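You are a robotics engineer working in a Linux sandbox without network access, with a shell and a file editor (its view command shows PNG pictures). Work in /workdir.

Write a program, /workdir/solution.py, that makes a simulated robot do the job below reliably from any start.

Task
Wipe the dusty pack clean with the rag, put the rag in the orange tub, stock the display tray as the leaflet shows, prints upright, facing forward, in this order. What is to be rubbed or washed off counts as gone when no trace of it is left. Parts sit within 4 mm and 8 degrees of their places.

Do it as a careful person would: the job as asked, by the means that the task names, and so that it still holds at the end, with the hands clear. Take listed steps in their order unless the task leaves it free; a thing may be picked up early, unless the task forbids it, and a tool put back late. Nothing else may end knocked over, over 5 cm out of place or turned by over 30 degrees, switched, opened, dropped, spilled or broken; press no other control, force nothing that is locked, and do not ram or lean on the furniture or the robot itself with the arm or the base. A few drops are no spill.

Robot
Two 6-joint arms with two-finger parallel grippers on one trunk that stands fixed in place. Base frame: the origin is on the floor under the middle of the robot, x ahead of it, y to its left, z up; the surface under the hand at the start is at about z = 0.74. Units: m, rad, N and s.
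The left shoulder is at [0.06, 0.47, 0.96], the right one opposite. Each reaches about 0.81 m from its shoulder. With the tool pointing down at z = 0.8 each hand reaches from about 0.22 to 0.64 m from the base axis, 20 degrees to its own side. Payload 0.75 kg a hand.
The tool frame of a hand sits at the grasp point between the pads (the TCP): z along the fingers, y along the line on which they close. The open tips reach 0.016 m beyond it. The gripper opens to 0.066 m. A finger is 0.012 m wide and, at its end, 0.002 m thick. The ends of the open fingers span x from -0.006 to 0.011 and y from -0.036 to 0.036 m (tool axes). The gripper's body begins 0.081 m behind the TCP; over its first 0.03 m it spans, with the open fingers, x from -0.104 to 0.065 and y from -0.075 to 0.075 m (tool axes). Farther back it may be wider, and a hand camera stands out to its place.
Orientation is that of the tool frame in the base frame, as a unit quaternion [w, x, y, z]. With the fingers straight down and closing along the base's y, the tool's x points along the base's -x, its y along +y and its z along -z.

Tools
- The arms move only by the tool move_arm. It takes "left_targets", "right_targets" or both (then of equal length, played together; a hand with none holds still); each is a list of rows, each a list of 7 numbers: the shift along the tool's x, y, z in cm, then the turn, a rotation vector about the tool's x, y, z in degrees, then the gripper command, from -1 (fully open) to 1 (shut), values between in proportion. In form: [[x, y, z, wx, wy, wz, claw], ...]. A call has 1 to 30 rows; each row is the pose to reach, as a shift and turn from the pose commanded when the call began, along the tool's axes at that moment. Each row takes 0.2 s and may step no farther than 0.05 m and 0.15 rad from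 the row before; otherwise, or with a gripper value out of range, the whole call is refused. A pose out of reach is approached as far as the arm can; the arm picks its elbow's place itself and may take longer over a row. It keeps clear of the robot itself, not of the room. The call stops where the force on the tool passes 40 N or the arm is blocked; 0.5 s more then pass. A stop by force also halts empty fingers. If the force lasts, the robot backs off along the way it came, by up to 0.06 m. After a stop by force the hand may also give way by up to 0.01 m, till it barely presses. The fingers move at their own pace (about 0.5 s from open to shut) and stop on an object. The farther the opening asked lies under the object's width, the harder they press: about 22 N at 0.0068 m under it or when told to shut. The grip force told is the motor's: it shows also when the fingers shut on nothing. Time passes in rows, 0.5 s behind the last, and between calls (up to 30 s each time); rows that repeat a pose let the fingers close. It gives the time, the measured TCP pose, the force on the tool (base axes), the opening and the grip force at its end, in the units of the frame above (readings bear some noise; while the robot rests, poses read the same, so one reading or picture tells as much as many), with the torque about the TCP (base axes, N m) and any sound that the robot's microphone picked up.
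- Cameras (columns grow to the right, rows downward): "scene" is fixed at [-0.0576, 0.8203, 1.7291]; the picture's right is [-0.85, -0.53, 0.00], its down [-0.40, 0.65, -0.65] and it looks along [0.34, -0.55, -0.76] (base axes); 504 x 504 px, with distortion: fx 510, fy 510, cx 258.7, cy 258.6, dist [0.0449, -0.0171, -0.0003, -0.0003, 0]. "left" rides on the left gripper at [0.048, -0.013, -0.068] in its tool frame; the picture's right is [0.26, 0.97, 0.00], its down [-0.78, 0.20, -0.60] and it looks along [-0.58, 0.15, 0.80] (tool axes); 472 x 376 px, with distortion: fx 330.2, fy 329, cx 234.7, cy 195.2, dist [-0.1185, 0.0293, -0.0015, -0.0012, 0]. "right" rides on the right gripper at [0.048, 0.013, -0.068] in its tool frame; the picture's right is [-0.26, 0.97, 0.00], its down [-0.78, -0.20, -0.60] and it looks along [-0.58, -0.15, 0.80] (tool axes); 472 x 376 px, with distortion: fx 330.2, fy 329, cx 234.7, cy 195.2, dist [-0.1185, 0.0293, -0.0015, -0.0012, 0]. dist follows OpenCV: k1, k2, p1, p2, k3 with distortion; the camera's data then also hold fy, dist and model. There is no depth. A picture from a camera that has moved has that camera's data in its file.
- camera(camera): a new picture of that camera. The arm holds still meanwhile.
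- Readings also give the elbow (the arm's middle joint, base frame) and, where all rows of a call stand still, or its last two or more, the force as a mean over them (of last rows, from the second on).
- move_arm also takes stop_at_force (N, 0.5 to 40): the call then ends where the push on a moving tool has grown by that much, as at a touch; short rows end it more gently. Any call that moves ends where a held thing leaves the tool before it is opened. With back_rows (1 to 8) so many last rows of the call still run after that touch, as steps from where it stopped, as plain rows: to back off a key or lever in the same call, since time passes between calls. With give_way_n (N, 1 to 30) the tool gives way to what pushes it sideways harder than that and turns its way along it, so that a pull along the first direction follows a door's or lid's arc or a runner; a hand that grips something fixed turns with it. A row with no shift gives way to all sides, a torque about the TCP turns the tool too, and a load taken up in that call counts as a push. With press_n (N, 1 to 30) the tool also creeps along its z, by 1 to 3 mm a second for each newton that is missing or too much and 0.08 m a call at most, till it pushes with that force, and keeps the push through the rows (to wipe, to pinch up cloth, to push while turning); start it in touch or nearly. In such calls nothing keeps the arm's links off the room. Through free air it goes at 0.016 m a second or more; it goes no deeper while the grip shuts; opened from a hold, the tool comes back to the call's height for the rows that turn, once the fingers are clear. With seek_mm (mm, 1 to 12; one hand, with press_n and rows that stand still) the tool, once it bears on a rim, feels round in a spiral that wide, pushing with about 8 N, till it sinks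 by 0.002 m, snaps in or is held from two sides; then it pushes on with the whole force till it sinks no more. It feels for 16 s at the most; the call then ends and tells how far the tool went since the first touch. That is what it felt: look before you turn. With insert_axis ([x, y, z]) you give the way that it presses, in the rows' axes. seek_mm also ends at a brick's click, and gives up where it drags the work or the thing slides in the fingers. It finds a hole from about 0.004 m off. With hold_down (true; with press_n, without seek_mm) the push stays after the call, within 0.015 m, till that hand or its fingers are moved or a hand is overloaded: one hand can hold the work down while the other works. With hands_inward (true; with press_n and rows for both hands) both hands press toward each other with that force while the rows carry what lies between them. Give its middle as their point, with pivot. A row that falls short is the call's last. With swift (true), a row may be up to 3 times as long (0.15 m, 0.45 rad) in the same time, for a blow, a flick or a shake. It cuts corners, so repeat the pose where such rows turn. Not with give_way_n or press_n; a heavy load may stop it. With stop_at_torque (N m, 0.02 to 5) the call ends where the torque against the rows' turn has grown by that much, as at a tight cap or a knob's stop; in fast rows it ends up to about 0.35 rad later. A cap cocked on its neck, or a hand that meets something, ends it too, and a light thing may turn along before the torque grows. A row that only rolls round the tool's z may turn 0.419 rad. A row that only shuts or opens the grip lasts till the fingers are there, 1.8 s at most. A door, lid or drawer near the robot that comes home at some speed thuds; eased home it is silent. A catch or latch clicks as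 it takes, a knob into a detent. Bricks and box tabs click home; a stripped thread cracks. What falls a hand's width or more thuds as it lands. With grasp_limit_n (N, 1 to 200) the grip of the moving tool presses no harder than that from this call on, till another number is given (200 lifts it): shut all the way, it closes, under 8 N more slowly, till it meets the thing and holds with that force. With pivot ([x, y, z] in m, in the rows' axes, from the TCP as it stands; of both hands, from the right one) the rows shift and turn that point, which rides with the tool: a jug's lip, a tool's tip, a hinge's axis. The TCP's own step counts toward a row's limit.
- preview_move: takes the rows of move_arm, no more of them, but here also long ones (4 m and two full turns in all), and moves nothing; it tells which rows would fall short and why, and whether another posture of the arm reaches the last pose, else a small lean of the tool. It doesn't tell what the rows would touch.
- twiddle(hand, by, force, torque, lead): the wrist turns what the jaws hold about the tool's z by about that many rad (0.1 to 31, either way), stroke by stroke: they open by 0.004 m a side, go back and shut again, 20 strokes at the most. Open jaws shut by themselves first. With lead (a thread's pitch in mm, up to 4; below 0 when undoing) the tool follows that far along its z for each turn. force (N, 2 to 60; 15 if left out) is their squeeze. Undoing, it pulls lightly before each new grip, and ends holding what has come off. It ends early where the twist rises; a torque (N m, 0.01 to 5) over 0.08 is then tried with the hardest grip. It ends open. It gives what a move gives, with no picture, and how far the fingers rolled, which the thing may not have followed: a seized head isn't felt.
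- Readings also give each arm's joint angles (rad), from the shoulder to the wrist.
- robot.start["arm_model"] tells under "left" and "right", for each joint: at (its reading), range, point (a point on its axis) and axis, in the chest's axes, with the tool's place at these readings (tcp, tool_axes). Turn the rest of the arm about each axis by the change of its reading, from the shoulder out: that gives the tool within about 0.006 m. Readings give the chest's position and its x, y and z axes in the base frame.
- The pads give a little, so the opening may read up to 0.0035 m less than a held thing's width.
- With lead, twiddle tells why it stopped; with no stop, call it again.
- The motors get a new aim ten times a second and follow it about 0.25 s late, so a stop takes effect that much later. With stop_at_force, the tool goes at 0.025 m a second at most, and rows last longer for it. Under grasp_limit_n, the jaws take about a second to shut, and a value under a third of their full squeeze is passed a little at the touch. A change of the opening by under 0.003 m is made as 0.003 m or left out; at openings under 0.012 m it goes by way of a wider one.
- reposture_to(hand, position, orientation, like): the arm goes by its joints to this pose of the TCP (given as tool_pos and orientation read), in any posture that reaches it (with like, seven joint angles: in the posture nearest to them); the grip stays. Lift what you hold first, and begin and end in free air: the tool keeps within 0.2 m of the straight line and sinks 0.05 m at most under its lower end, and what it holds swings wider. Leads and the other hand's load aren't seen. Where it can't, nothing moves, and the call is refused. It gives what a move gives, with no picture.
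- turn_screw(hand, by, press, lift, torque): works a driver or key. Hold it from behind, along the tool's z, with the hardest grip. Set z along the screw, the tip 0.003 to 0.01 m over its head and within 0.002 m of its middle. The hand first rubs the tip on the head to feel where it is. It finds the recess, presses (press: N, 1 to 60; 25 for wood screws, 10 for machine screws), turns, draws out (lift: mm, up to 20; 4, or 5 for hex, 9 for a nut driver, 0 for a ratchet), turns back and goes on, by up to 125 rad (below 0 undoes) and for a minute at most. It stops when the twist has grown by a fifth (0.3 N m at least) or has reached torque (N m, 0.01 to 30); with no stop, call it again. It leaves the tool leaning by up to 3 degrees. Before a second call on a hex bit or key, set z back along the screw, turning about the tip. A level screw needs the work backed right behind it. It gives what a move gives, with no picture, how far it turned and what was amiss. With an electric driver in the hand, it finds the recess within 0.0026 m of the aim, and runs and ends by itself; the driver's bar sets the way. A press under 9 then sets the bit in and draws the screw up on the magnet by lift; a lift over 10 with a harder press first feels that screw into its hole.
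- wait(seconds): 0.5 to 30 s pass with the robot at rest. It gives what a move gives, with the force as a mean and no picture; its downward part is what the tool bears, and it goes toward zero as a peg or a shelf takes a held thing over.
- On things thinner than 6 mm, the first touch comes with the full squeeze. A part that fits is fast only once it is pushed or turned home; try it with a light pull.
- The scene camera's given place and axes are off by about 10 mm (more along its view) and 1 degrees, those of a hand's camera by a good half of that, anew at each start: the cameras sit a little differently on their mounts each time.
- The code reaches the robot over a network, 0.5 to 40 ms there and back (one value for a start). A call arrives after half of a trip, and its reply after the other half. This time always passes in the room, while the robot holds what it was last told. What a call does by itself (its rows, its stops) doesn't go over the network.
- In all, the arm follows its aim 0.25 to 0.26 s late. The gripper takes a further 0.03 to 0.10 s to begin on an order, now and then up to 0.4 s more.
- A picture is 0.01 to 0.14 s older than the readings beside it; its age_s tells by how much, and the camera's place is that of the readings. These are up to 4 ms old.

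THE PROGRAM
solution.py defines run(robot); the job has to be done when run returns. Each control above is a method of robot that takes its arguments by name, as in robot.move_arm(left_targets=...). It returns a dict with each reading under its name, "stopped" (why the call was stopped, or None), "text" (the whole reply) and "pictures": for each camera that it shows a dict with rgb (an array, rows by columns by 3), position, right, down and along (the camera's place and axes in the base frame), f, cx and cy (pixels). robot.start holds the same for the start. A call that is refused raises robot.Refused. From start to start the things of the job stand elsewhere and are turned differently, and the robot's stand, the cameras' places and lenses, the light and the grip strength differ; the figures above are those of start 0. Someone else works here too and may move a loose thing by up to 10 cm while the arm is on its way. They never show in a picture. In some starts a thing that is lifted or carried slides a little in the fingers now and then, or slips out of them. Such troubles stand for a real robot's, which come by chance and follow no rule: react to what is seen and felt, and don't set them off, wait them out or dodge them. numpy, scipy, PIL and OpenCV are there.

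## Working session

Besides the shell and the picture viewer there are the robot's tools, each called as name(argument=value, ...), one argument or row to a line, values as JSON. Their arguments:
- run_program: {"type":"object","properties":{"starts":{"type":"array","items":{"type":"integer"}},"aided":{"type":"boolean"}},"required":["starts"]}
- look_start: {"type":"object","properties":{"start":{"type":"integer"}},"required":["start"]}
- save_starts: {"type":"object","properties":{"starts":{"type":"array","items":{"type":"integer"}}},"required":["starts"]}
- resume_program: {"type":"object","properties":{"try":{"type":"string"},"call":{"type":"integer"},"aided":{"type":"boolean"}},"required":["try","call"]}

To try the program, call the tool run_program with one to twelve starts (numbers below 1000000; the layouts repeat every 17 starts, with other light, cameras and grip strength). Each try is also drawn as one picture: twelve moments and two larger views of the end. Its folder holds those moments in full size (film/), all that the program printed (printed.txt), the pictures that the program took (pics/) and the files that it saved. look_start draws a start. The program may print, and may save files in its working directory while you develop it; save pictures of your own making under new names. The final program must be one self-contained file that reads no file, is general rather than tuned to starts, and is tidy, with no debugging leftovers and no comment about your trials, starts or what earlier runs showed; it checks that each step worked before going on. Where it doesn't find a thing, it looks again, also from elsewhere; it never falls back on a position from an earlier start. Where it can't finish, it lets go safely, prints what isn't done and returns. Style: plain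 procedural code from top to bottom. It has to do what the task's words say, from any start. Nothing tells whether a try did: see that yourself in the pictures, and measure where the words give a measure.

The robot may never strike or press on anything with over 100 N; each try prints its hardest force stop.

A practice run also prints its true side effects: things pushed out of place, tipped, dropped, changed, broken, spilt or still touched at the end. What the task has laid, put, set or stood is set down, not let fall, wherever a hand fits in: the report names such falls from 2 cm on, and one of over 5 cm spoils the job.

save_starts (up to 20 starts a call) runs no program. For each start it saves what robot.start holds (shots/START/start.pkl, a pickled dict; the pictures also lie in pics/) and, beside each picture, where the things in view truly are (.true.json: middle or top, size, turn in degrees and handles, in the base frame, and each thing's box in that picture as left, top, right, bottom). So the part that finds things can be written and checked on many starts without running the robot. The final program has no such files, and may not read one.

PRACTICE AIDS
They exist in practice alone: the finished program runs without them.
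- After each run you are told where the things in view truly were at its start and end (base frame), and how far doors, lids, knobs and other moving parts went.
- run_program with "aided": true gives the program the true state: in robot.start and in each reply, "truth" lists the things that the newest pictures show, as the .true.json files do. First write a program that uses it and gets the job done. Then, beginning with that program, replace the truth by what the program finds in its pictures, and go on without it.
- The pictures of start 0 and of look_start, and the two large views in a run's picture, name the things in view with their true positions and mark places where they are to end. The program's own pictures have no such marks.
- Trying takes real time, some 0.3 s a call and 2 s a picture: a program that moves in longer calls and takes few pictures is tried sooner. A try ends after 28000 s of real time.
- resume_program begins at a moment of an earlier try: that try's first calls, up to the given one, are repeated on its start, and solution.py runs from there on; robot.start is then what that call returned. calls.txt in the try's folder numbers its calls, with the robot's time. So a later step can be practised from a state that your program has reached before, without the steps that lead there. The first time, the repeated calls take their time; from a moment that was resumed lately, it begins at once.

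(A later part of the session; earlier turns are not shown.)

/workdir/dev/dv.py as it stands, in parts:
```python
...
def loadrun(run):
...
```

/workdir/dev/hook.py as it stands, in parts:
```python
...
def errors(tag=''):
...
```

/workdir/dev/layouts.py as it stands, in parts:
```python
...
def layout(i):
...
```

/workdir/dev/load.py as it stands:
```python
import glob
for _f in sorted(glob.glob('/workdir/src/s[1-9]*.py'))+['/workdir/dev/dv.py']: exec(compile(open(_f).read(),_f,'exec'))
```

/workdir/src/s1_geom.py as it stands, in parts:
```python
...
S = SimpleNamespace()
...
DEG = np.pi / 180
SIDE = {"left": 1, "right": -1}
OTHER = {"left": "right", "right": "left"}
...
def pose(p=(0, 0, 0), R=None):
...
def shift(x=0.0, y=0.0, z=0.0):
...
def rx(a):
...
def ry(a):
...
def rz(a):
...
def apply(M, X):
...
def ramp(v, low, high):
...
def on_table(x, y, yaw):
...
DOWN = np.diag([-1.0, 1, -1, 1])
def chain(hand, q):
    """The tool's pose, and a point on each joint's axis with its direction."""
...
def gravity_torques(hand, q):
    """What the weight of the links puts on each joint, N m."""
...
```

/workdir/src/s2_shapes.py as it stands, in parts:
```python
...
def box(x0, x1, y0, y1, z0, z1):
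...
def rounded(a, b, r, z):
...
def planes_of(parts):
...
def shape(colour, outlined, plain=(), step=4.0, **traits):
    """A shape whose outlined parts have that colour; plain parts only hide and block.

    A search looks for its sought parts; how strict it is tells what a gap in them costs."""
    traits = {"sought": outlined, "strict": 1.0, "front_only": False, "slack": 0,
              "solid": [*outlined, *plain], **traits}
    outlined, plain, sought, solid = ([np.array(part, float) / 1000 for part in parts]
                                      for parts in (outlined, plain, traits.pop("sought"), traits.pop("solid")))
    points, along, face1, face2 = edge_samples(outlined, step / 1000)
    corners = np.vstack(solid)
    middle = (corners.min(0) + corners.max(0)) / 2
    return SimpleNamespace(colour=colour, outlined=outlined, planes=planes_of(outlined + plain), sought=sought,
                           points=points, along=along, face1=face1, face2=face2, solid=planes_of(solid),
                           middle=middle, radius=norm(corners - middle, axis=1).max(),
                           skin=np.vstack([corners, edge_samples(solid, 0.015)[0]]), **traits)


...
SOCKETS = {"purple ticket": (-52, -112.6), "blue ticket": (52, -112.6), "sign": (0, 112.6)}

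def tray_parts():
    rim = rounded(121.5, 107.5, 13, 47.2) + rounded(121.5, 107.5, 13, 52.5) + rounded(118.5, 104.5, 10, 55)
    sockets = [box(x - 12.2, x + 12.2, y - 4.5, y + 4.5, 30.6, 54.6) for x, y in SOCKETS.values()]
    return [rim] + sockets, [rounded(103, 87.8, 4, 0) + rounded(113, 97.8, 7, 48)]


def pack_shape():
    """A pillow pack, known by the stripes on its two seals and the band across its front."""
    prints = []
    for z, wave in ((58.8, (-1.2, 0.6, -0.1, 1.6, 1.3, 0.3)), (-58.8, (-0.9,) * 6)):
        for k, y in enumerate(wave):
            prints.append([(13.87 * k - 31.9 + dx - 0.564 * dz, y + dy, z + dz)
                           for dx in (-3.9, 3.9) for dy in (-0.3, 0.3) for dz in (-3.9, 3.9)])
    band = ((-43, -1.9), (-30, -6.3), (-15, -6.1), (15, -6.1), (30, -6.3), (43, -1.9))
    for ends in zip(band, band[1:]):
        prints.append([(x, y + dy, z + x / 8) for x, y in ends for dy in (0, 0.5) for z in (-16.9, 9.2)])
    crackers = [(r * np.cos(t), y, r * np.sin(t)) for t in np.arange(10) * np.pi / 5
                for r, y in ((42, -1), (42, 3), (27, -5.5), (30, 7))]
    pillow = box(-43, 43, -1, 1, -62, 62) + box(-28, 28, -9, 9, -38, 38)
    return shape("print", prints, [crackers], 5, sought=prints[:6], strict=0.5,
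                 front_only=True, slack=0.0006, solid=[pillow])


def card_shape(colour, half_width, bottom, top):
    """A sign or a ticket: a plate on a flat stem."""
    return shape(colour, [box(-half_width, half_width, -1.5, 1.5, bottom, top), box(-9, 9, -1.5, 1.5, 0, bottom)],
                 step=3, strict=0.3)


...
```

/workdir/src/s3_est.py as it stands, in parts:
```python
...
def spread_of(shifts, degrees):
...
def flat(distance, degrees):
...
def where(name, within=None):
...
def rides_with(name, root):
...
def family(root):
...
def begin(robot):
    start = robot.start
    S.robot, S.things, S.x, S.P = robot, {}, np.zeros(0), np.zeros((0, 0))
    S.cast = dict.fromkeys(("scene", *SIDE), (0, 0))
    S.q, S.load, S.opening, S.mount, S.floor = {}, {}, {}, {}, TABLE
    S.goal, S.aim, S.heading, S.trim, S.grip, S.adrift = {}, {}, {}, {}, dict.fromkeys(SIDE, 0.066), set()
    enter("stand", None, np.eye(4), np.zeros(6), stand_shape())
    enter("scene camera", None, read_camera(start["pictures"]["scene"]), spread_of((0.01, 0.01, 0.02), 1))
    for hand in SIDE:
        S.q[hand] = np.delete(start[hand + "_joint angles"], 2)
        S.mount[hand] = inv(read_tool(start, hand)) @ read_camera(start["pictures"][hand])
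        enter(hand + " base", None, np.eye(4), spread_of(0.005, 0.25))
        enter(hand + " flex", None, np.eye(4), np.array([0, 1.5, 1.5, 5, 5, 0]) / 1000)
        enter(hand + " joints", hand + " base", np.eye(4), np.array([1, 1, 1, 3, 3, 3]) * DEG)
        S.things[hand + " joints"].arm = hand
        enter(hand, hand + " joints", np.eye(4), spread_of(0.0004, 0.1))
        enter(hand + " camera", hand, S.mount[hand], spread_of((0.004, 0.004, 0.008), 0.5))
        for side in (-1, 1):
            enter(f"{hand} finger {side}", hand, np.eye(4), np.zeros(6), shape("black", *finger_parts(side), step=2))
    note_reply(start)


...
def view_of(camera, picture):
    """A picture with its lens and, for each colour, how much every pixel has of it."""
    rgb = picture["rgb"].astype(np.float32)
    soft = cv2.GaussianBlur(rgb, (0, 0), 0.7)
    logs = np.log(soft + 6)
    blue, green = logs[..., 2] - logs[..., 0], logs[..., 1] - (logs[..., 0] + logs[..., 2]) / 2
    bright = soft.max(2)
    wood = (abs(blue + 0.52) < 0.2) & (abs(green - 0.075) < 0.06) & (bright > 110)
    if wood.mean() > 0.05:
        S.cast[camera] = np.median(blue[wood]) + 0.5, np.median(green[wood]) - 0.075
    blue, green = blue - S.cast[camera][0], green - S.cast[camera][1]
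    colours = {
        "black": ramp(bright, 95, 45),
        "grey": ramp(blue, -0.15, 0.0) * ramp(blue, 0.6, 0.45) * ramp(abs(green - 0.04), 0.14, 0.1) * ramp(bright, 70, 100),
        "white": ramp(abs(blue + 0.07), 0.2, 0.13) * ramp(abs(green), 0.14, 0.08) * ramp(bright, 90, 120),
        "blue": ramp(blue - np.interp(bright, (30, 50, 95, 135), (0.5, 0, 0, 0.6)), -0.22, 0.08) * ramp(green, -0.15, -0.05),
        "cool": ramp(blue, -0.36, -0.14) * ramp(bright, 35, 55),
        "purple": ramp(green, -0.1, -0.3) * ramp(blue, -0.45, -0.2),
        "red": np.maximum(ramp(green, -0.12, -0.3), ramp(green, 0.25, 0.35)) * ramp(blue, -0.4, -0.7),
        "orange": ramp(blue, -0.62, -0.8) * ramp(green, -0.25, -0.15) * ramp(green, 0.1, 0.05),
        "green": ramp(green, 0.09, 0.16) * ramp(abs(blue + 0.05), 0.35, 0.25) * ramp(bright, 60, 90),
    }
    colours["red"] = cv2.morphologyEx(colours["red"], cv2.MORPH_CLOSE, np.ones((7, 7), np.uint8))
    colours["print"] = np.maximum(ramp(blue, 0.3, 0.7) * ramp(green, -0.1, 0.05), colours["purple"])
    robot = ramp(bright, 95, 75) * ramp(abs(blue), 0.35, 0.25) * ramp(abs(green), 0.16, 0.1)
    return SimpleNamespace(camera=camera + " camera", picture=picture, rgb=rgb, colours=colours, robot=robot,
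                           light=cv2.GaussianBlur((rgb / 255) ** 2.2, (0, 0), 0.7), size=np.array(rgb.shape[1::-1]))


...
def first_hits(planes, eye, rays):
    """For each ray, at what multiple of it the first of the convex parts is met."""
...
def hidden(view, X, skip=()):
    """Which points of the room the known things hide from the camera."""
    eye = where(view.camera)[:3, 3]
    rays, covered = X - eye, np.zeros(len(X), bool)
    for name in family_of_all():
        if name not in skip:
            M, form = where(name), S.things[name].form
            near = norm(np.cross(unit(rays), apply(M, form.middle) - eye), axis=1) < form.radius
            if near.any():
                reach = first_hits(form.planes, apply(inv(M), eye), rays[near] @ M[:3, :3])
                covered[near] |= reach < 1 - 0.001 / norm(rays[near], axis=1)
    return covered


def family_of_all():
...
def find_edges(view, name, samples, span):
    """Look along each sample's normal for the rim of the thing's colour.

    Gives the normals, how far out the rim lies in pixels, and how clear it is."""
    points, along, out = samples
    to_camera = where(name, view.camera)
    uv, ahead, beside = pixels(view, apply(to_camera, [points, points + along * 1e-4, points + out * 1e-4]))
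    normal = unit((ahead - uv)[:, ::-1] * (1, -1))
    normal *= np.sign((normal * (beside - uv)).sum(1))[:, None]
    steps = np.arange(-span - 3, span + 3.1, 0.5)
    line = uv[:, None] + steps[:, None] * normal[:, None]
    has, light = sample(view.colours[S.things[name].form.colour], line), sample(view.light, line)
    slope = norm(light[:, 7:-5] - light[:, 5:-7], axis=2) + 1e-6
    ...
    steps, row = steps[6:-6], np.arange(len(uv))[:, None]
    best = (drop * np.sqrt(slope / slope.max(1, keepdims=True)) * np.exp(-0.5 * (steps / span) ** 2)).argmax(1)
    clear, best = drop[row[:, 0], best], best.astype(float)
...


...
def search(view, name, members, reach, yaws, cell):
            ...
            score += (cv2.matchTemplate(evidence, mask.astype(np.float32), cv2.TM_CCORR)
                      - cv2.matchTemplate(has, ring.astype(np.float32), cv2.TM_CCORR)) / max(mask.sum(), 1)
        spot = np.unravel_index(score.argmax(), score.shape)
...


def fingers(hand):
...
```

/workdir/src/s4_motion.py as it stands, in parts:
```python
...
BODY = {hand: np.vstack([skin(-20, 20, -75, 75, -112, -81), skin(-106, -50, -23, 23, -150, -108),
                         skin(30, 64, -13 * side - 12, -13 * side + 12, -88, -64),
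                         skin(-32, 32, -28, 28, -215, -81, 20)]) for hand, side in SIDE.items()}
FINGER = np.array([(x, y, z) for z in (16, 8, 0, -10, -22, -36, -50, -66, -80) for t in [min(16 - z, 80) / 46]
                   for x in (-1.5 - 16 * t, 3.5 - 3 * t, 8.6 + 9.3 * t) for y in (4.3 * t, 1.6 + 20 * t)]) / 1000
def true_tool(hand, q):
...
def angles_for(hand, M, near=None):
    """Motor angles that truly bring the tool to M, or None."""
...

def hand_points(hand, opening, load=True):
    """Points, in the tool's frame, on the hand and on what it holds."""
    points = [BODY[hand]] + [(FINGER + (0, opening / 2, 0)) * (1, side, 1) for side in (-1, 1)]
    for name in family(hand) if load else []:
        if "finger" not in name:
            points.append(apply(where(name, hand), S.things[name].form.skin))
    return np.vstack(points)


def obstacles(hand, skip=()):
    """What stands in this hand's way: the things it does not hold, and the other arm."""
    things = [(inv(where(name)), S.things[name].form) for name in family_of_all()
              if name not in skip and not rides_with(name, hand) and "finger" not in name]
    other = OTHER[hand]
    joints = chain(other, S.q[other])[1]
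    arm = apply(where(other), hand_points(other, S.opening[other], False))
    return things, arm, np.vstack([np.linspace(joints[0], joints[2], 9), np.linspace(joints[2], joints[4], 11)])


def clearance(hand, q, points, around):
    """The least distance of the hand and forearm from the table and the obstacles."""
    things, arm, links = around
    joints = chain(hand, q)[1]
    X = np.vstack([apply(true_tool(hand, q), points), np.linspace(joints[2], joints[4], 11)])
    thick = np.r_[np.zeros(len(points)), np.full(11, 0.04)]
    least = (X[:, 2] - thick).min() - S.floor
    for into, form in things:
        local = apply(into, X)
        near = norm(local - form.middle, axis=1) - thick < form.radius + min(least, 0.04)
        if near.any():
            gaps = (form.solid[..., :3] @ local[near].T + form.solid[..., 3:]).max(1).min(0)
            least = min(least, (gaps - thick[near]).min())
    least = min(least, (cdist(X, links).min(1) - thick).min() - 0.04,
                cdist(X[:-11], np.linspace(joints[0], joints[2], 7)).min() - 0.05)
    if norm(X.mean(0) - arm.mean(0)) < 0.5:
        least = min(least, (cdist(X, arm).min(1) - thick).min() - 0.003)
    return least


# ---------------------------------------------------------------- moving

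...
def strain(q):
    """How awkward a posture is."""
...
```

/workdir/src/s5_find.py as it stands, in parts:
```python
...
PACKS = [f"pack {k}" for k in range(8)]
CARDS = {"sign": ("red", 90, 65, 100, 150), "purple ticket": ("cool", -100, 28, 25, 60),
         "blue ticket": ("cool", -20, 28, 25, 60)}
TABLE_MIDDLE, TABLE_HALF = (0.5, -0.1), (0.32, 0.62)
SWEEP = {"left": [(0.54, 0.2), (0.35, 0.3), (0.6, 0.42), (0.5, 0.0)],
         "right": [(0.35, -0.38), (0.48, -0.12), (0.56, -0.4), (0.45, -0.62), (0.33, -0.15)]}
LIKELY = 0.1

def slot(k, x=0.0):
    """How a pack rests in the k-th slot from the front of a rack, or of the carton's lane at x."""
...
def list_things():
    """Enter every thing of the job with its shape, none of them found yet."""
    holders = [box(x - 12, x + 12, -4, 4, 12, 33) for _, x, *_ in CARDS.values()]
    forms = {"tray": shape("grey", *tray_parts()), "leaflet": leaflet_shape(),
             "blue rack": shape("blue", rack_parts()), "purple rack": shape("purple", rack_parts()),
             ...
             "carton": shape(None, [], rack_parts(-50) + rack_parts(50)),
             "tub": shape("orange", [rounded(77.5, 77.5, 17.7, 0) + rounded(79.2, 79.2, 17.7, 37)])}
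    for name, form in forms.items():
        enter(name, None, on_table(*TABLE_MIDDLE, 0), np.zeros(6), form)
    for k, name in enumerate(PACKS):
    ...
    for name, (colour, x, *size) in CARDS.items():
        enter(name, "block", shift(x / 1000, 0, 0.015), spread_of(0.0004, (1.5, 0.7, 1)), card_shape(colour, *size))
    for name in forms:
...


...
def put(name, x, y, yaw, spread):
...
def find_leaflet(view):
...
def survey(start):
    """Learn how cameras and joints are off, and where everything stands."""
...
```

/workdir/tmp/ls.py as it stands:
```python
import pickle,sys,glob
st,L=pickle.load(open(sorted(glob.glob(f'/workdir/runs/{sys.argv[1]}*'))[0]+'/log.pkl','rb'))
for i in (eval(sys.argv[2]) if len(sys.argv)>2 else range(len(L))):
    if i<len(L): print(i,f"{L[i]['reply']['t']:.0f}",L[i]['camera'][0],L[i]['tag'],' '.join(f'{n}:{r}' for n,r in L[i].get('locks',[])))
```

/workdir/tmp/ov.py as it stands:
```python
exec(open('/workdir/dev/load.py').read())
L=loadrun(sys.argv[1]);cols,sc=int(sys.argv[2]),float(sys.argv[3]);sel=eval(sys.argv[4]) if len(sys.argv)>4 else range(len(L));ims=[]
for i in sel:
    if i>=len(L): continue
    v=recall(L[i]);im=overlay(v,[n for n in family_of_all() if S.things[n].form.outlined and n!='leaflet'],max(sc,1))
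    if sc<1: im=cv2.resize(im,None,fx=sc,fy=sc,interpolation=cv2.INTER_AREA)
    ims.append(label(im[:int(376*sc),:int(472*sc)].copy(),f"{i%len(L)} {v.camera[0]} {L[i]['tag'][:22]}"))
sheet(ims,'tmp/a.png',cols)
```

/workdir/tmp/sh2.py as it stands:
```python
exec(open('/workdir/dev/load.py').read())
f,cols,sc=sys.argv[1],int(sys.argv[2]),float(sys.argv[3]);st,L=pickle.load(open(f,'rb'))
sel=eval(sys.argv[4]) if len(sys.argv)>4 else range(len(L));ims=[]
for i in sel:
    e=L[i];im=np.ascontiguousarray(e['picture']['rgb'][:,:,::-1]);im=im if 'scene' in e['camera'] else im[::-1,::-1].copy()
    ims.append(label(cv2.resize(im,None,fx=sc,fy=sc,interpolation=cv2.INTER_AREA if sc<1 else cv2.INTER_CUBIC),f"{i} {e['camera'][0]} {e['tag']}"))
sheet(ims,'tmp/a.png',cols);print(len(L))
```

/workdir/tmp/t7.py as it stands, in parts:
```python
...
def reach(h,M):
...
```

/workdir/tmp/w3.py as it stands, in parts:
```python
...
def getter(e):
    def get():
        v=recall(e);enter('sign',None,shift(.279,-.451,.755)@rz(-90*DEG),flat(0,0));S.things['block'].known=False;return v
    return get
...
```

View /workdir/tmp/a.png

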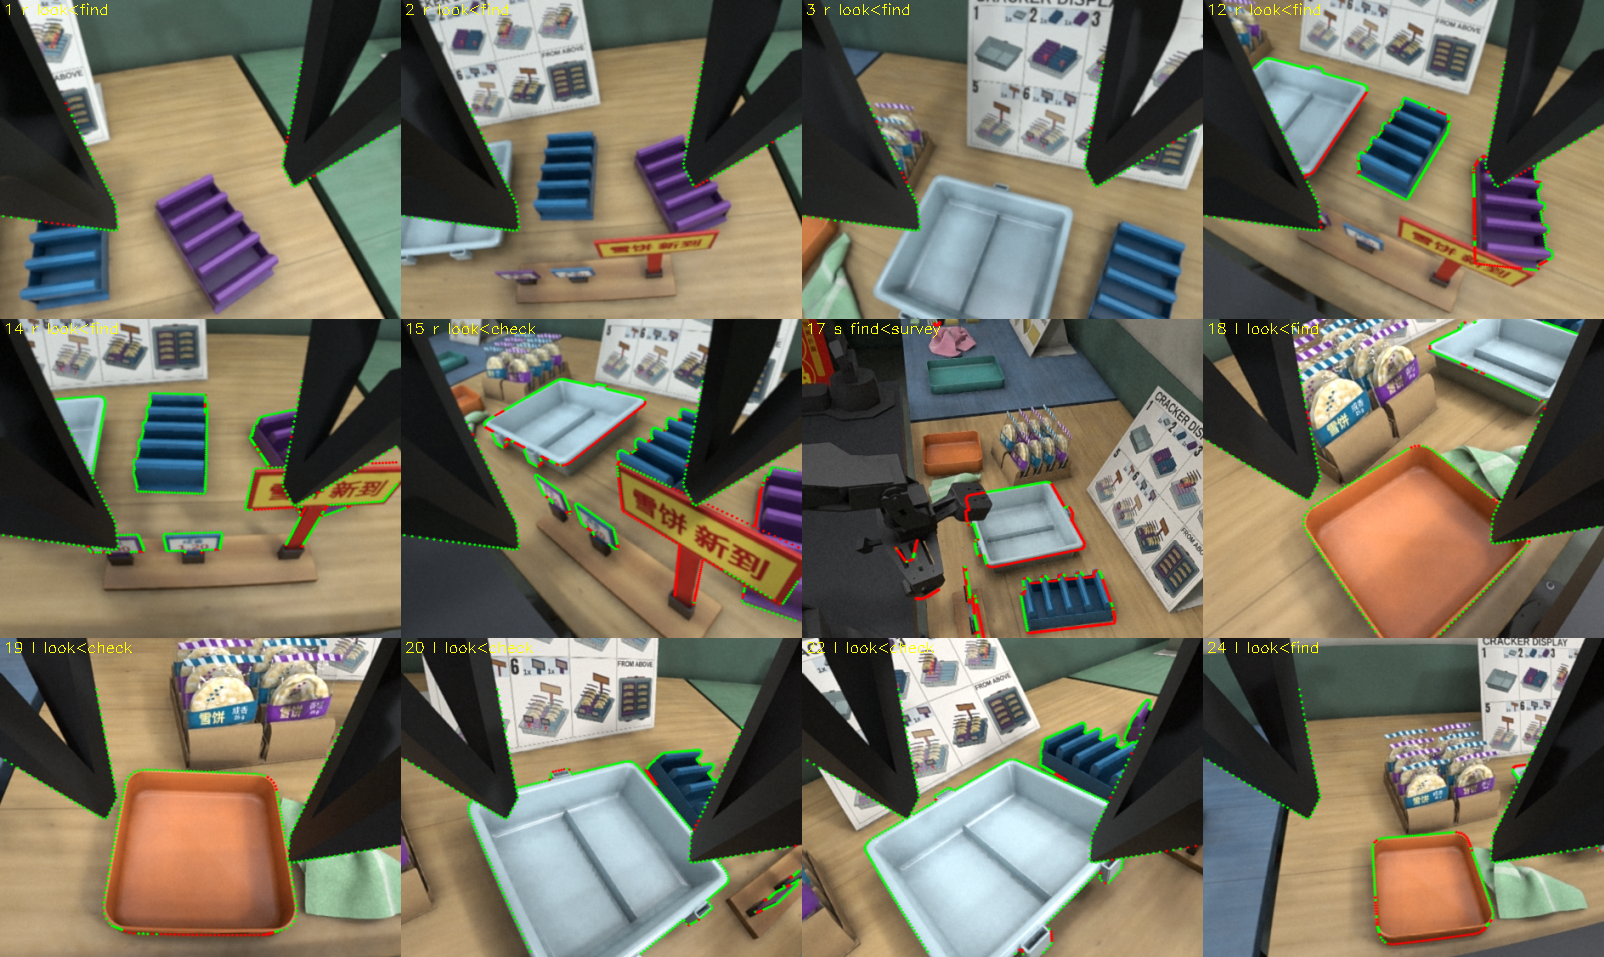

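```bash
cd /workdir; cat >> dev/load.py <<'E'
if os.path.exists('/workdir/tmp/a.png'): os.remove('/workdir/tmp/a.png')
E
sed -i "s/S.things\['block'\].known=False;return v/[setattr(t,'known',False) for n,t in S.things.items() if n!='sign' and 'finger' not in n];return v/" tmp/w3.py; sed -i 's/^sheet(ims.*/sheet([cv2.resize(i,None,fx=.8,fy=.8) for i in ims],"tmp\/a.png",4)/' tmp/w3.py; python3 tmp/w3.py | tail -9
```

```text
med 0.43 796 {'w': 64.71, 'z0': 101.14, 'z1': 151.8, 's': 8.76, 'f': -3.52}
[[ 6.27  6.41  5.96 -3.48  0.48  0.19]
 [ 2.22 -0.46 -2.97  1.33  0.22  2.02]
 [ 3.41  7.89  2.03 -1.86  0.38  0.39]
 [ 6.35  9.13  1.4  -1.73  0.04 -0.26]
 [ 5.32  7.84  2.55 -1.42 -0.19 -1.4 ]
 [ 1.69 -3.1  -2.26  0.14 -0.32 -0.26]
 [ 1.3  -3.84 -2.4  -0.2  -0.31 -0.04]
 [ 3.23  5.14  1.83  0.53 -0.59  0.93]]
```

View /workdir/tmp/a.png

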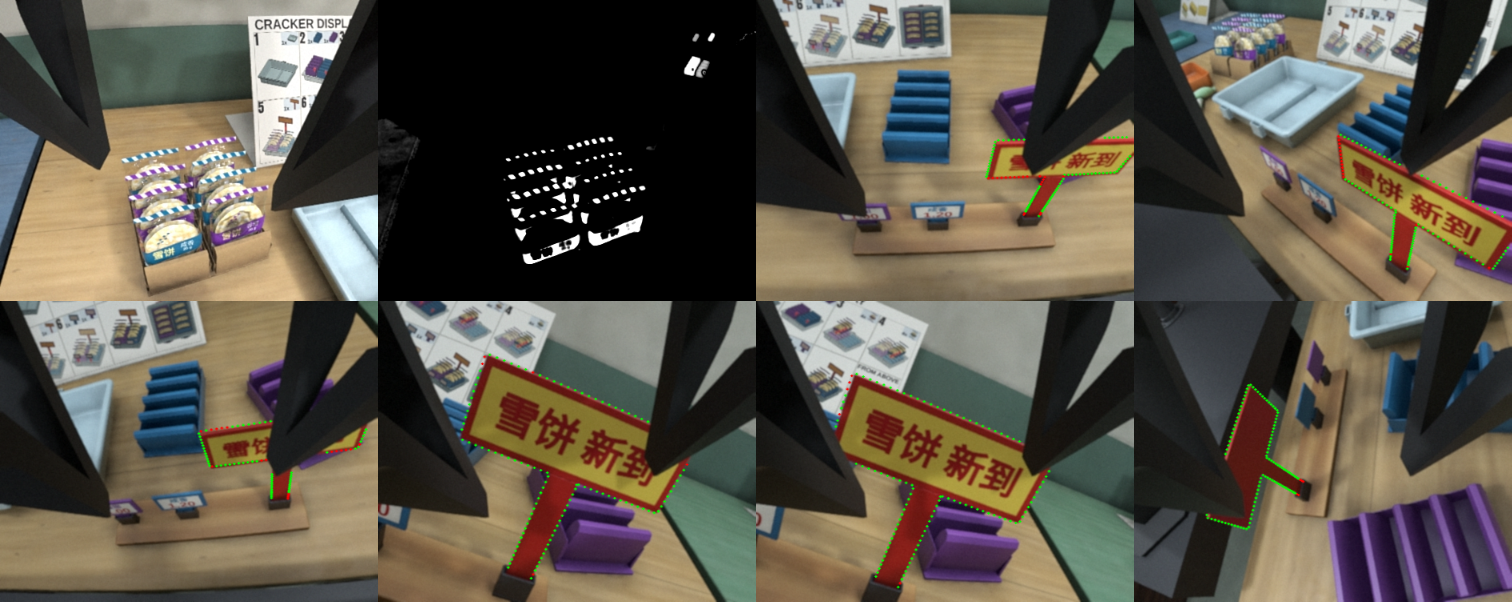

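```bash
cd /workdir; python3 - <<'E'
s=open('/workdir/src/s3_est.py').read()
s=s.replace("best = (drop * np.sqrt(slope / slope.max(1, keepdims=True))","best = (drop ** 2 * np.sqrt(slope / slope.max(1, keepdims=True))")
s=s.replace("- cv2.matchTemplate(has, ring","- form.apart * cv2.matchTemplate(has, ring")
s=s.replace('''ramp(blue, 0.3, 0.7) * ramp(green, -0.1, 0.05), colours["purple"])''','''ramp(blue, 0.28, 0.55) * ramp(green, -0.1, 0.05), colours["purple"])''')
open('/workdir/src/s3_est.py','w').write(s)
s=open('/workdir/src/s2_shapes.py').read()
s=s.replace('''"strict": 1.0, "front_only"''','''"strict": 1.0, "apart": 1.0, "front_only"''')
s=s.replace("sought=prints[:6], strict=0.5,","sought=prints[:6], strict=0.3,")
s=s.replace("step=3, strict=0.3)","step=3, strict=0.3, slack=0.0008)")
s=s.replace('''    A search looks for its sought parts; how strict it is tells what a gap in them costs."""''','''    A search looks for the sought parts: strict is what a gap in their colour costs, apart what
    that colour round them costs. The solid parts are what the arms keep clear of."""''')
open('/workdir/src/s2_shapes.py','w').write(s)
s=open('/workdir/src/s5_find.py').read()
s=s.replace("LIKELY = 0.1","LIKELY = 0.05").replace("TABLE_MIDDLE, TABLE_HALF = (0.5, -0.1), (0.32, 0.62)","TABLE_MIDDLE, TABLE_HALF = (0.52, -0.11), (0.32, 0.6)")
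s=s.replace('shape("grey", *tray_parts())','shape("grey", *tray_parts(), apart=3)').replace("spread_of(0.0004, (1.5, 0.7, 1))","spread_of(0.0006, (2, 1, 1.5))")
s=s.replace("rounded(77.5, 77.5, 17.7, 0) + rounded(79.2, 79.2, 17.7, 37)","rounded(73, 73, 14, 0) + rounded(77.5, 77.5, 17.7, 5) + rounded(79.2, 79.2, 17.7, 37)")
open('/workdir/src/s5_find.py','w').write(s)
E
python3 tmp/w3.py | grep -v '^ *\[ *[-0-9 ]'; python3 tmp/w2.py; python3 tmp/v5.py | cut -c1-60;./mk.sh dev/dv.py dev/hook.py tmp/e9.py
```

```text
[[0.43 0.66 0.5  3.14]
[[0.218, 0.512, 0.196, -1.405], [0.196, 0.51, 0.196, -1.431], [0.141, 0.512, 0.196, -1.379]]
[[0.247, 0.512, 0.196, -1.405], [0.223, 0.51, 0.196, -1.431], [0.158, 0.512, 0.196, -1.379]]
[[0.248, 0.512, 0.196, -1.405], [0.223, 0.51, 0.196, -1.431], [0.158, 0.512, 0.196, -1.379]]
med 0.41 799 {'w': 64.66, 'z0': 101.1, 'z1': 151.75, 's': 8.76, 'f': -3.47}
[[ 6.55  6.7   5.46 -3.46  0.31  0.14]
17
med 0.1 3127 {'w': 48.04, 'f': 86.24, 'b': 85.41, 'wf': 79.46, 'wb': 78.49, 'wh': 33.45, 'a': -7.22, 'c': 6.53, 't0': 10.17, 't1': 16.86, 'h': 54.3, 'fw': 44.43, 'z0': 6.92}
0 tray 0.83   9    0 | blue 0.85  14 -180 | purp 0.31   6  1
1 tray 0.86  15   -4 | blue 0.67  13    4 | purp 0.49  10   
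2 tray 0.78  20    0 | blue 0.74  14 -175 | purp 0.64  18   
3 tray 0.80   7    0 | blue 0.55   3  166 | purp 0.74   4   
4 tray 0.89  29    0 | blue 0.75  51  178 | purp 0.34  47   
5 tray 0.80  24   -1 | blue 0.86  23 -180 | purp 0.84  31  1
6 tray 0.51  42 -179 | blue 0.48  40  170 | purp 0.46  52   
7 tray 0.95  25    0 | blue 0.73  20    2 | purp 0.66  15   
8 tray 0.81  55    0 | blue 0.78  53  177 | purp 0.78  58   
9 tray 0.74  37   -1 | blue 0.80  37   -2 | purp 0.85  34   
10 tray 0.88  17   -2 | blue 0.87  27 -179 | purp 0.16  29  
11 tray 0.33  27    0 | blue 0.54  30 -175 | purp 0.69  39  
12 tray 0.41  30  176 | blue 0.67  43  174 | purp 0.37  51  
13 tray 0.85   9    0 | blue 0.66  14 -175 | purp 0.21  14  
14 tray 0.84  17    3 | blue 0.82  14 -178 | purp 0.69  15  
15 tray 0.46  14    1 | blue 0.53  20    0 | purp 0.81  20  
16 tray 0.92  19    0 | blue 0.83  21 -179 | purp 0.77   8  
```

run_program(
  starts=[1],
  aided=true,
)

```text
start 1: the program ran to its end; ended at 286 s after 114 calls; force stops 0; side effects: ct rag is still touched; picture: runs/014_start1/film.png
truly, at the start (base frame, m): rag middle [0.282, 0.112, 0.752], its own corners [[0.368, 0.166, 0.747], [0.309, 0.109, 0.743], [0.225, 0.022, 0.743], [0.238, 0.169, 0.743]], 50% lying open; dusty pack middle [0.472, 0.136, 0.804], turned -82.0 degrees; tub top [0.303, 0.267, 0.744], turned -93.0 degrees; display tray middle [0.422, -0.094, 0.767], turned -86.0 degrees; purple rack middle [0.423, -0.511, 0.767], turned 107.0 degrees; new sweet cracker pack middle [0.493, 0.24, 0.804], turned -82.0 degrees; new sweet cracker pack middle [0.528, 0.245, 0.804], turned -82.0 degrees; new sweet cracker pack middle [0.578, 0.151, 0.804], turned -82.0 degrees; purple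 price ticket middle [0.276, -0.261, 0.785], turned -90.0 degrees; blue rack middle [0.466, -0.318, 0.767], turned 86.0 degrees; new salted cracker pack middle [0.457, 0.235, 0.804], turned -82.0 degrees; new salted cracker pack middle [0.507, 0.141, 0.804], turned -82.0 degrees; new salted cracker pack middle [0.543, 0.146, 0.804], turned -82.0 degrees; new salted cracker pack middle [0.564, 0.25, 0.804], turned -82.0 degrees; blue price ticket middle [0.276, -0.341, 0.785], turned -90.0 degrees; red sign middle [0.279, -0.451, 0.83], turned -90.0 degrees
truly, at the end (base frame, m): rag middle [0.298, 0.284, 0.955], its own corners [[0.331, 0.303, 0.912], [0.288, 0.245, 0.892], [0.291, 0.302, 0.897], [0.235, 0.291, 0.954]], 29% lying open; dusty pack middle [0.48, 0.133, 0.804], turned -80.0 degrees; tub top [0.303, 0.267, 0.744], turned -93.0 degrees; display tray middle [0.422, -0.094, 0.767], turned -86.0 degrees; purple rack middle [0.423, -0.511, 0.767], turned 107.0 degrees; new sweet cracker pack middle [0.497, 0.238, 0.804], turned -80.0 degrees; new sweet cracker pack middle [0.533, 0.245, 0.804], turned -80.0 degrees; new sweet cracker pack middle [0.586, 0.153, 0.804], turned -80.0 degrees; purple price ticket middle [0.276, -0.261, 0.785], turned -90.0 degrees; blue rack middle [0.466, -0.318, 0.767], turned 86.0 degrees; new salted cracker pack middle [0.462, 0.232, 0.804], turned -80.0 degrees; new salted cracker pack middle [0.516, 0.14, 0.804], turned -80.0 degrees; new salted cracker pack middle [0.551, 0.146, 0.804], turned -80.0 degrees; new salted cracker pack middle [0.568, 0.251, 0.804], turned -80.0 degrees; blue price ticket middle [0.276, -0.341, 0.785], turned -90.0 degrees; red sign middle [0.279, -0.451, 0.83], turned -90.0 degrees
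 t=77 n=22 cpu=11 tray [10.  5.] 0 | blue rac [11.  3.] 1 | purple r [13.  2.] 1 | tub [8. 4.] 90 | sign [15.  0.] 1 | blue tic [13.  2.] -0 | purple t [12.  1.] -0 | packs [7, 8, 8, 9, 8, 9, 10, 10]
leaflet [ 664. -104.  740.    0.    0.  -96.]
before 358.0 [513.5 195.5 740.    0.    0.  -81.5] [ 0.6  0.3 -0.1  0.3 -0.2 -0.6]
t=104 op=9.4 g=30.3 F=[0.1, -0.9, -1.1]
0 [ 1.08  0.56  1.84 -1.22  0.87  0.67]
1 [ 1.08  0.55  1.87 -1.24  0.86 -2.46]
t=126 op=7.7 g=25.7 F=[-0.5, 2.7, 1.5] [ 1.  -1.  -0.8  0.   0.3  0. ]
gap 0.016 357.0 [513.8 195.4 740.    0.    0.  -81.5] [ 0.5  0.9 -0.2 -0.1  0.  -1. ]
0 [ 1.08  0.56  1.84 -1.22  0.86  0.65]
1 [ 1.07  0.54  1.87 -1.24  0.85 -2.47]
t=169 op=6.0 g=20.1 F=[-1.6, 2.8, 1.6] [ 0.6 -0.5  0.  -0.   0.1 -0.4]
gap 0.01 353.0 [514.3 195.5 740.    0.    0.  -81.6] [ 0.5  1.  -0.3 -0.2  0.  -1. ]
0 [ 1.08  0.56  1.84 -1.22  0.85  0.65]
1 [ 1.07  0.54  1.87 -1.23  0.85 -2.47]
t=212 op=4.6 g=32.3 F=[-1.3, 2.6, 2.1] [-0.6 -0.9 -1.1 -0.1  0.2 -0.3]
gap 0.005 344.0 [514.6 195.8 740.    0.    0.  -81.5] [ 0.6  0.7 -0.2 -0.2 -0.1 -1. ]
0 [ 1.08  0.56  1.84 -1.22  0.85  0.65]
1 [ 1.07  0.54  1.87 -1.23  0.85 -2.47]
t=255 op=4.1 g=32.5 F=[-2.2, 2.4, 1.4] [-0.1 -0.9 -0.5  0.   0.  -0. ]
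gap 0 356.0 [520.6 194.1 740.    0.    0.  -79.5] [ 0.9  1.  -0.3 -0.  -0.3 -1.6]
[('surve', None), ('surve', None), ('surve', None), ('find', None), ('surve', None), ('find', None), ('rag<t', None), ('find_', None), ('find_', None), ('modul', None), ('modul', None), ('modul', None), ('modul', None), ('modul', None)]
```

```bash
cd /workdir; python3 tmp/ls.py 014 "range(22,40)" | cut -c1-60; python3 tmp/sh2.py runs/014_start1/log.pkl 4 0.9 "[i for i,e in enumerate(L) if i>22 and 'locks' not in e and e['camera'][0]=='r'][:4]"; python3 -c "
import cv2,numpy as np
a=cv2.imread('tmp/a.png');b=cv2.imread('runs/014_start1/faces.png');b=cv2.resize(b,(a.shape[1],b.shape[0]*a.shape[1]//b.shape[1]));cv2.imwrite('tmp/a.png',np.vstack([a,b]))"
```

```text
22 83 r shot<run carton:358
23 88 s find_rag<take_rag 
24 93 l look<find_rag 
25 94 l look<find_rag 
26 109 r run<<module> 
27 131 r run<<module> 
28 150 r shot<run carton:357
29 174 r run<<module> 
30 192 r shot<run carton:353
31 217 r run<<module> 
32 236 r shot<run carton:344
33 261 r run<<module> 
34 280 r shot<run carton:356
35
```

View /workdir/tmp/a.png

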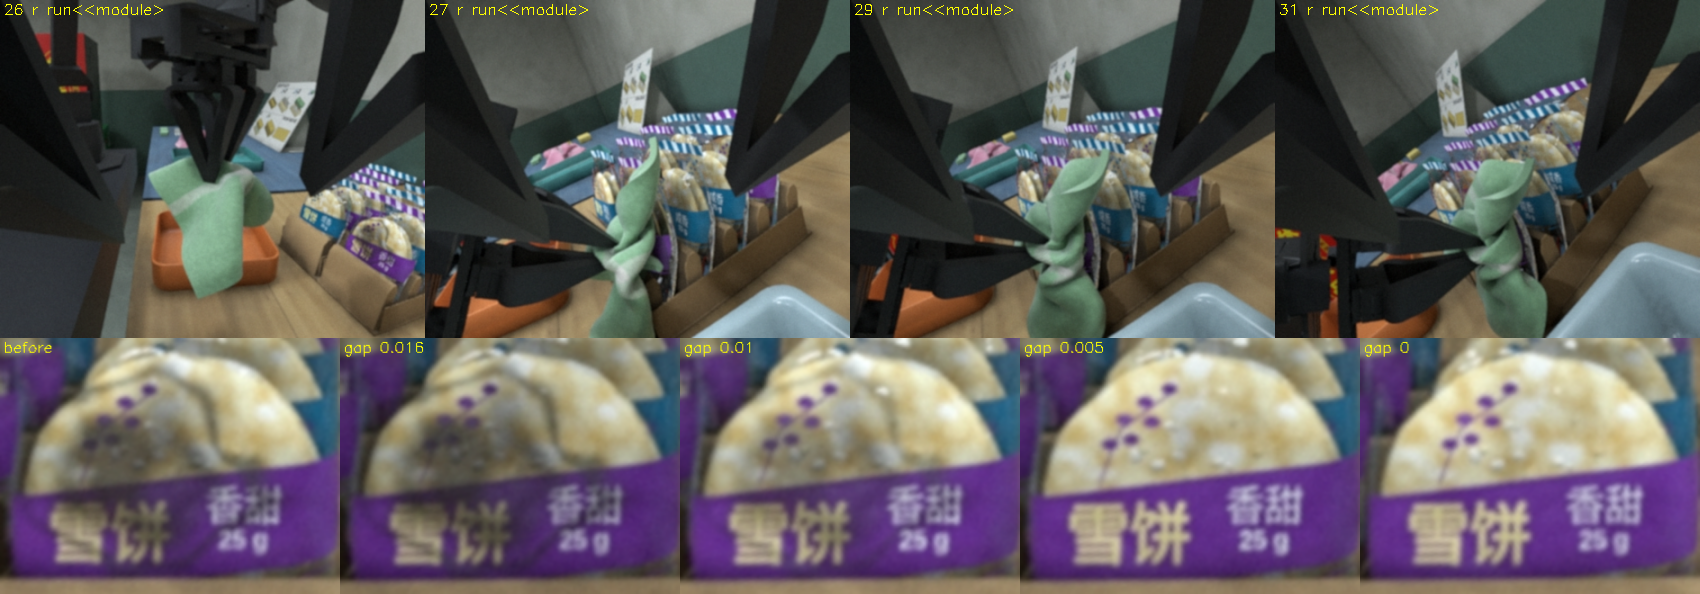

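```bash
cd /workdir
python3 - <<'E'
s=open('/workdir/src/s2_shapes.py').read()
s=s.replace('''def tray_parts():
    rim = rounded(121.5, 107.5, 13, 47.2) + rounded(121.5, 107.5, 13, 52.5) + rounded(118.5, 104.5, 10, 55)
    sockets = [box(x - 12.2, x + 12.2, y - 4.5, y + 4.5, 30.6, 54.6) for x, y in SOCKETS.values()]
    return [rim] + sockets, [rounded(103, 87.8, 4, 0) + rounded(113, 97.8, 7, 48)]
''','''def walls(a, b, thick, height):
    return [box(*sorted((s * a, s * (a - thick))), -b, b, 0, height) for s in (-1, 1)] + [
        box(-a, a, *sorted((s * b, s * (b - thick))), 0, height) for s in (-1, 1)]


def tray_shape():
    rim = rounded(121.5, 107.5, 13, 47.2) + rounded(121.5, 107.5, 13, 52.5) + rounded(118.5, 104.5, 10, 55)
    sockets = [box(x - 12.2, x + 12.2, y - 4.5, y + 4.5, 30.6, 54.6) for x, y in SOCKETS.values()]
    body = rounded(103, 87.8, 4, 0) + rounded(113, 97.8, 7, 48)
    return shape("grey", [rim] + sockets, [body], apart=3, solid=walls(121.5, 107.5, 11, 55) + sockets,
                 hiding=walls(121.5, 107.5, 10, 55))


def tub_shape():
    body = rounded(73, 73, 14, 0) + rounded(77.5, 77.5, 17.7, 5) + rounded(79.2, 79.2, 17.7, 37)
    return shape("orange", [body], solid=walls(79, 79, 3, 37))
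''')
s=s.replace('''              "solid": [*outlined, *plain], **traits}
    outlined, plain, sought, solid = ([np.array(part, float) / 1000 for part in parts]
                                      for parts in (outlined, plain, traits.pop("sought"), traits.pop("solid")))
''','''              "solid": [*outlined, *plain], "hiding": [*outlined, *plain], **traits}
    outlined, plain, sought, solid, hiding = (
        [np.array(part, float) / 1000 for part in parts]
        for parts in (outlined, plain, traits.pop("sought"), traits.pop("solid"), traits.pop("hiding")))
''')
s=s.replace("solid=planes_of(solid),\n","solid=planes_of(solid),\n                           hiding=planes_of(hiding),")
s=s.replace("hiding=planes_of(hiding),                           middle","hiding=planes_of(hiding), middle")
s=s.replace("The solid parts are what the arms keep clear of.","The arms keep clear of the solid parts; the hiding parts hide other things.")
open('/workdir/src/s2_shapes.py','w').write(s)
s=open('/workdir/src/s3_est.py').read()
s=s.replace("reach = first_hits(form.planes, apply","reach = first_hits(form.hiding, apply")
open('/workdir/src/s3_est.py','w').write(s)
s=open('/workdir/src/s5_find.py').read()
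s=s.replace('shape("grey", *tray_parts(), apart=3), "leaflet"','tray_shape(), "tub": tub_shape(), "leaflet"')
i=s.index(''',
             "tub": shape("orange"''');j=s.index('}\n    for name, form in forms')
s=s[:i]+s[j:]
open('/workdir/src/s5_find.py','w').write(s)
s=open('/workdir/src/s4_motion.py').read()
i=s.index('def hand_points');j=s.index('# ---------------------------------------------------------------- moving')
s=s[:i]+'''def hand_points(hand, opening, load=True):
    """Points, in the tool's frame, on the hand and on what it holds."""
    points = [BODY[hand]] + [(FINGER + (0, opening / 2, 0)) * (1, side, 1) for side in (-1, 1)]
    for name in family(hand) if load else []:
        if name not in fingers(hand):
            points.append(apply(where(name, hand), S.things[name].form.skin))
    return np.vstack(points)


def obstacles(hand, skip=(), arms=True):
    """What stands in this hand's way: the things it does not hold, and the other arm."""
    things = [(inv(where(name)), S.things[name].form) for name in family_of_all()
              if name not in (*skip, *fingers(OTHER[hand])) and not rides_with(name, hand)]
    return things, arm_points(OTHER[hand], S.q[OTHER[hand]], S.opening[OTHER[hand]]) if arms else None


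def arm_points(hand, q, opening):
    """Points on a hand, and points along the middle of its arm's links."""
    joints = chain(hand, q)[1]
    return (apply(true_tool(hand, q), hand_points(hand, opening, False)),
            np.vstack([np.linspace(joints[0], joints[2], 9), np.linspace(joints[2], joints[4], 11)]))


def clearance(hand, q, points, around, close=0.0):
    """The least distance of the hand and forearm from the table and the obstacles.

    The ends of the fingers may come closer than the rest by that much."""
    things, other = around
    joints = chain(hand, q)[1]
    X = np.vstack([apply(true_tool(hand, q), points), np.linspace(joints[2], joints[4], 11)])
    thick = np.r_[-close * (points[:, 2] > -0.04), np.full(11, 0.04)]
    least = min((X[:, 2] - thick).min() - S.floor, cdist(X[:-11], np.linspace(joints[0], joints[2], 7)).min() - 0.05)
    for into, form in things:
        local = apply(into, X)
        near = norm(local - form.middle, axis=1) - thick < form.radius + min(least, 0.04)
        if near.any():
            gaps = (form.solid[..., :3] @ local[near].T + form.solid[..., 3:]).max(1).min(0)
            least = min(least, (gaps - thick[near]).min())
    if other:
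        least = min(least, (cdist(X, other[1]).min(1) - thick).min() - 0.04)
        if norm(X.mean(0) - other[0].mean(0)) < 0.5:
            least = min(least, (cdist(X, other[0]).min(1) - thick).min() - 0.003)
    return least


'''+s[j:]
open('/workdir/src/s4_motion.py','w').write(s)
E
cat > src/s6_grip.py <<'E'


# ---------------------------------------------------------------- ways to take hold

TIP = np.array([0.0035, 0, 0.016])
LANES = {"purple": -0.052, "blue": 0.052}


def grasp(point, lean=0, pitch=0, flip=0):
    """A tool pose, in a thing's frame, with the fingertips at that point and closing along its y.

    The hand leans so many degrees to the thing's right, and pitches so many to its front."""
    return pose(point) @ rx(pitch * DEG) @ ry(lean * DEG) @ DOWN @ rz(flip * np.pi) @ pose(-TIP)


def rack_grasps():
    """Across two neighbouring fins."""
    return [(abs(lean) / 50 + abs(pitch + 4) / 25, grasp((0, y, 0.039), lean, pitch, flip))
            for y in (-0.016, 0.02) for lean in range(-50, 51, 10) for pitch in (4, -4, -14) for flip in (0, 1)]


def pack_grasps(hand):
    """By the upper corner on the hand's own side, which leaves the other corner to the other hand."""
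    side = -SIDE[hand]
    return [(abs(lean - 35) / 30 + (pitch / 16) ** 2, grasp((0.016 * side, 0, 0.032), lean * side, pitch, flip))
            for lean in (25, 35, 45, 55) for pitch in (0, 8, 15, 21) for flip in (0, 1)]


def card_grasps(name):
    top = CARDS[name][-1] / 1000
    return [(abs(lean) / 50, grasp((0, 0, top - 0.018), lean, 0, flip)) for lean in range(-30, 61, 10) for flip in (0, 1)]


def rim_grasps(name):
    """On the tray's rim or a front fin of the carton, to move them."""
    if name == "tray":
        places = [rz(k * np.pi / 2) @ shift(x, -reach) for k, reach in enumerate((0.1025, 0.1165) * 2)
                  for x in (-0.08, 0, 0.08)]
        return [(abs(lean) / 50, place @ grasp((0, 0, 0.043), lean, 0, flip))
                for place in places for lean in (-30, 0, 30) for flip in (0, 1)]
    return [(abs(lean) / 50, grasp((x, -0.0703, 0.042), lean, pitch, flip))
            for x in (-0.05, 0.05) for lean in (-40, -20, 0) for pitch in (0,) for flip in (0, 1)]


def burden(hand, poses):
    """The worst strain over tool poses; infinite if one is out of reach."""
    worst = 0
    for M in poses:
        q = angles_for(hand, M)
        if q is None:
            return np.inf
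        worst = max(worst, strain(q))
    return worst


def room(hand, poses, opening, around):
    points = hand_points(hand, opening, False)
    return min(clearance(hand, angles_for(hand, M), points, around, 0.008) for M in poses)


def ranked(hand, grasps, places, opening, skip=(), rise=0.07):
    """The grasps that serve at all these poses of a thing and that much above them, the best first."""
    around, options = obstacles(hand, skip, False), []
    for cost, G in grasps:
        poses = [M @ lift @ G for M in places for lift in (np.eye(4), shift(z=rise))]
        options.append((cost + burden(hand, poses), G, poses))
    for cost, G, poses in sorted(options, key=lambda option: option[0]):
        if cost < np.inf and room(hand, poses, opening, around) > 0.008:
            yield cost, G


def best(options):
    return next(options, (np.inf, None))
E
cat > dev/world.py <<'E'
exec(open('/workdir/dev/layouts.py').read())
def world(i):
    st=pickle.load(open(f'/workdir/shots/{i}/start.pkl','rb'));begin(SimpleNamespace(start=st));list_things();o=layout(i)
    find_leaflet(view_of('scene',st['pictures']['scene']))
    for n,k in (('tray','display tray'),('blue rack',0),('purple rack',0),('carton',0),('tub',0)):
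        t=o.get(k or n,(.31,.25,-90));put(n,t[0],t[1],t[2]*DEG,flat(0,0))
    t=o['purple price ticket'];M=on_table(t[0],t[1],t[2]*DEG)@shift(.1);put('block',M[0,3],M[1,3],t[2]*DEG,flat(0,0))
    for h in SIDE: S.q[h]=S.goal[h]=angles_for(h,shift(0.33, 0.47 * SIDE[h], 1.06) @ DOWN);S.load[h]=gravity_torques(h,S.q[h])
E
cat > tmp/w4.py <<'E'
exec(open('/workdir/dev/load.py').read());exec(open('dev/world.py').read())
f=lambda c:' -- ' if c==np.inf else f'{c:4.1f}'
for i in range(17):
    world(i);T=where('tray');t0=time.time();R={c:T@shift(x,0,.002) for c,x in LANES.items()}
    print(f'{i:2d}','rack',*[f(best(ranked('right',rack_grasps(),p,.06,[c+' rack']))[0]) for c in LANES for p in([where(c+' rack')],[R[c]],[where(c+' rack'),R[c]])],
      '| put',*[f(best(ranked('right',pack_grasps('right'),[R[c]@slot(k)],.026))[0]) for c,k in(('purple',0),('purple',3),('blue',3))],
      '| pick',*[f(best(ranked('left',pack_grasps('left'),[where(p)],.026,PACKS))[0]) for p in('pack 4','pack 3','pack 7')],
      '| cards',*[f(best(ranked('right',card_grasps(n),[where(n),T@shift(x/1000,y/1000,.033)],.02,[n],.04))[0]) for n,(x,y) in SOCKETS.items()],f'{time.time()-t0:.1f}')
E
python3 tmp/w4.py
```

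```text
 0 rack  0.0  0.2  0.2  0.0  0.0  0.0 | put  0.0  1.0  0.2 | pick  0.0  0.4  1.0 | cards  0.0  0.0  1.2 0.5
 1 rack  0.0  0.0  0.0  0.0  0.0  0.0 | put  0.0  0.5  0.0 | pick  0.0  0.1  0.6 | cards  0.0  0.0  0.8 0.5
 2 rack  0.0  0.5  0.5  0.0  0.0  0.0 | put  0.0  0.6  0.0 | pick  0.0  0.3  0.8 | cards  0.2  0.4  0.9 0.5
 3 rack  0.0  0.0  0.0  0.0  0.0  0.0 | put  0.0  0.2  0.0 | pick  0.0  1.0  2.3 | cards  0.0  0.0  0.6 0.5
 4 rack  0.0  0.2  0.2  0.0  0.0  0.0 | put  0.0  1.0  0.2 | pick  0.2  --   --  | cards  0.0  0.0  1.1 0.4
 5 rack  0.0  1.8  2.2  0.4  0.8  0.8 | put  1.7  --   --  | pick  0.2  --   --  | cards  0.6  0.0  --  0.3
 6 rack  0.0  0.4  0.4  0.0  0.0  0.0 | put  0.0  1.0  0.2 | pick  0.0  0.5  1.0 | cards  0.0  0.1  1.0 0.5
 7 rack  0.3  0.2  0.3  0.0  0.0  0.0 | put  0.0  1.0  0.2 | pick  1.4  --   --  | cards  0.0  0.0  1.0 0.4
 8 rack  0.0  0.4  0.7  0.0  0.0  0.0 | put  0.0  1.1  0.2 | pick  0.2  2.0  3.6 | cards  0.0  0.2  1.3 0.4
 9 rack  0.0  0.0  0.0  0.0  0.0  0.0 | put  0.2  0.6  0.4 | pick  0.0  1.0  2.2 | cards  0.0  0.0  0.0 0.5
10 rack  0.0  0.0  0.0  0.0  0.0  0.0 | put  0.0  0.2  0.0 | pick  0.0  0.2  1.0 | cards  0.0  0.1  0.6 0.5
11 rack  0.2  --   --   0.9  0.8  0.9 | put  2.0  --   --  | pick  0.2  --   --  | cards  0.6  0.0  --  0.2
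12 rack  0.0  0.4  0.4  0.0  0.0  0.0 | put  0.0  1.3  0.6 | pick  0.0  0.7  1.0 | cards  0.0  0.0  1.5 0.5
13 rack  0.0  0.2  0.2  0.0  0.0  0.0 | put  0.0  0.6  0.0 | pick  0.2  3.5  --  | cards  0.0  0.1  0.8 0.5
14 rack  0.0  0.4  0.5  0.0  0.0  0.0 | put  0.0  0.6  0.0 | pick  0.0  0.2  0.8 | cards  0.0  0.3  0.9 0.5
15 rack  0.4  0.5  1.5  0.0  0.0  0.0 | put  0.2  3.8  2.6 | pick  1.1  --   --  | cards  0.0  0.0  --  0.4
16 rack  0.5  1.3  1.6  0.6  0.6  0.7 | put  1.0  --   3.2 | pick  0.6  --   --  | cards  0.6  0.1  --  0.3
```

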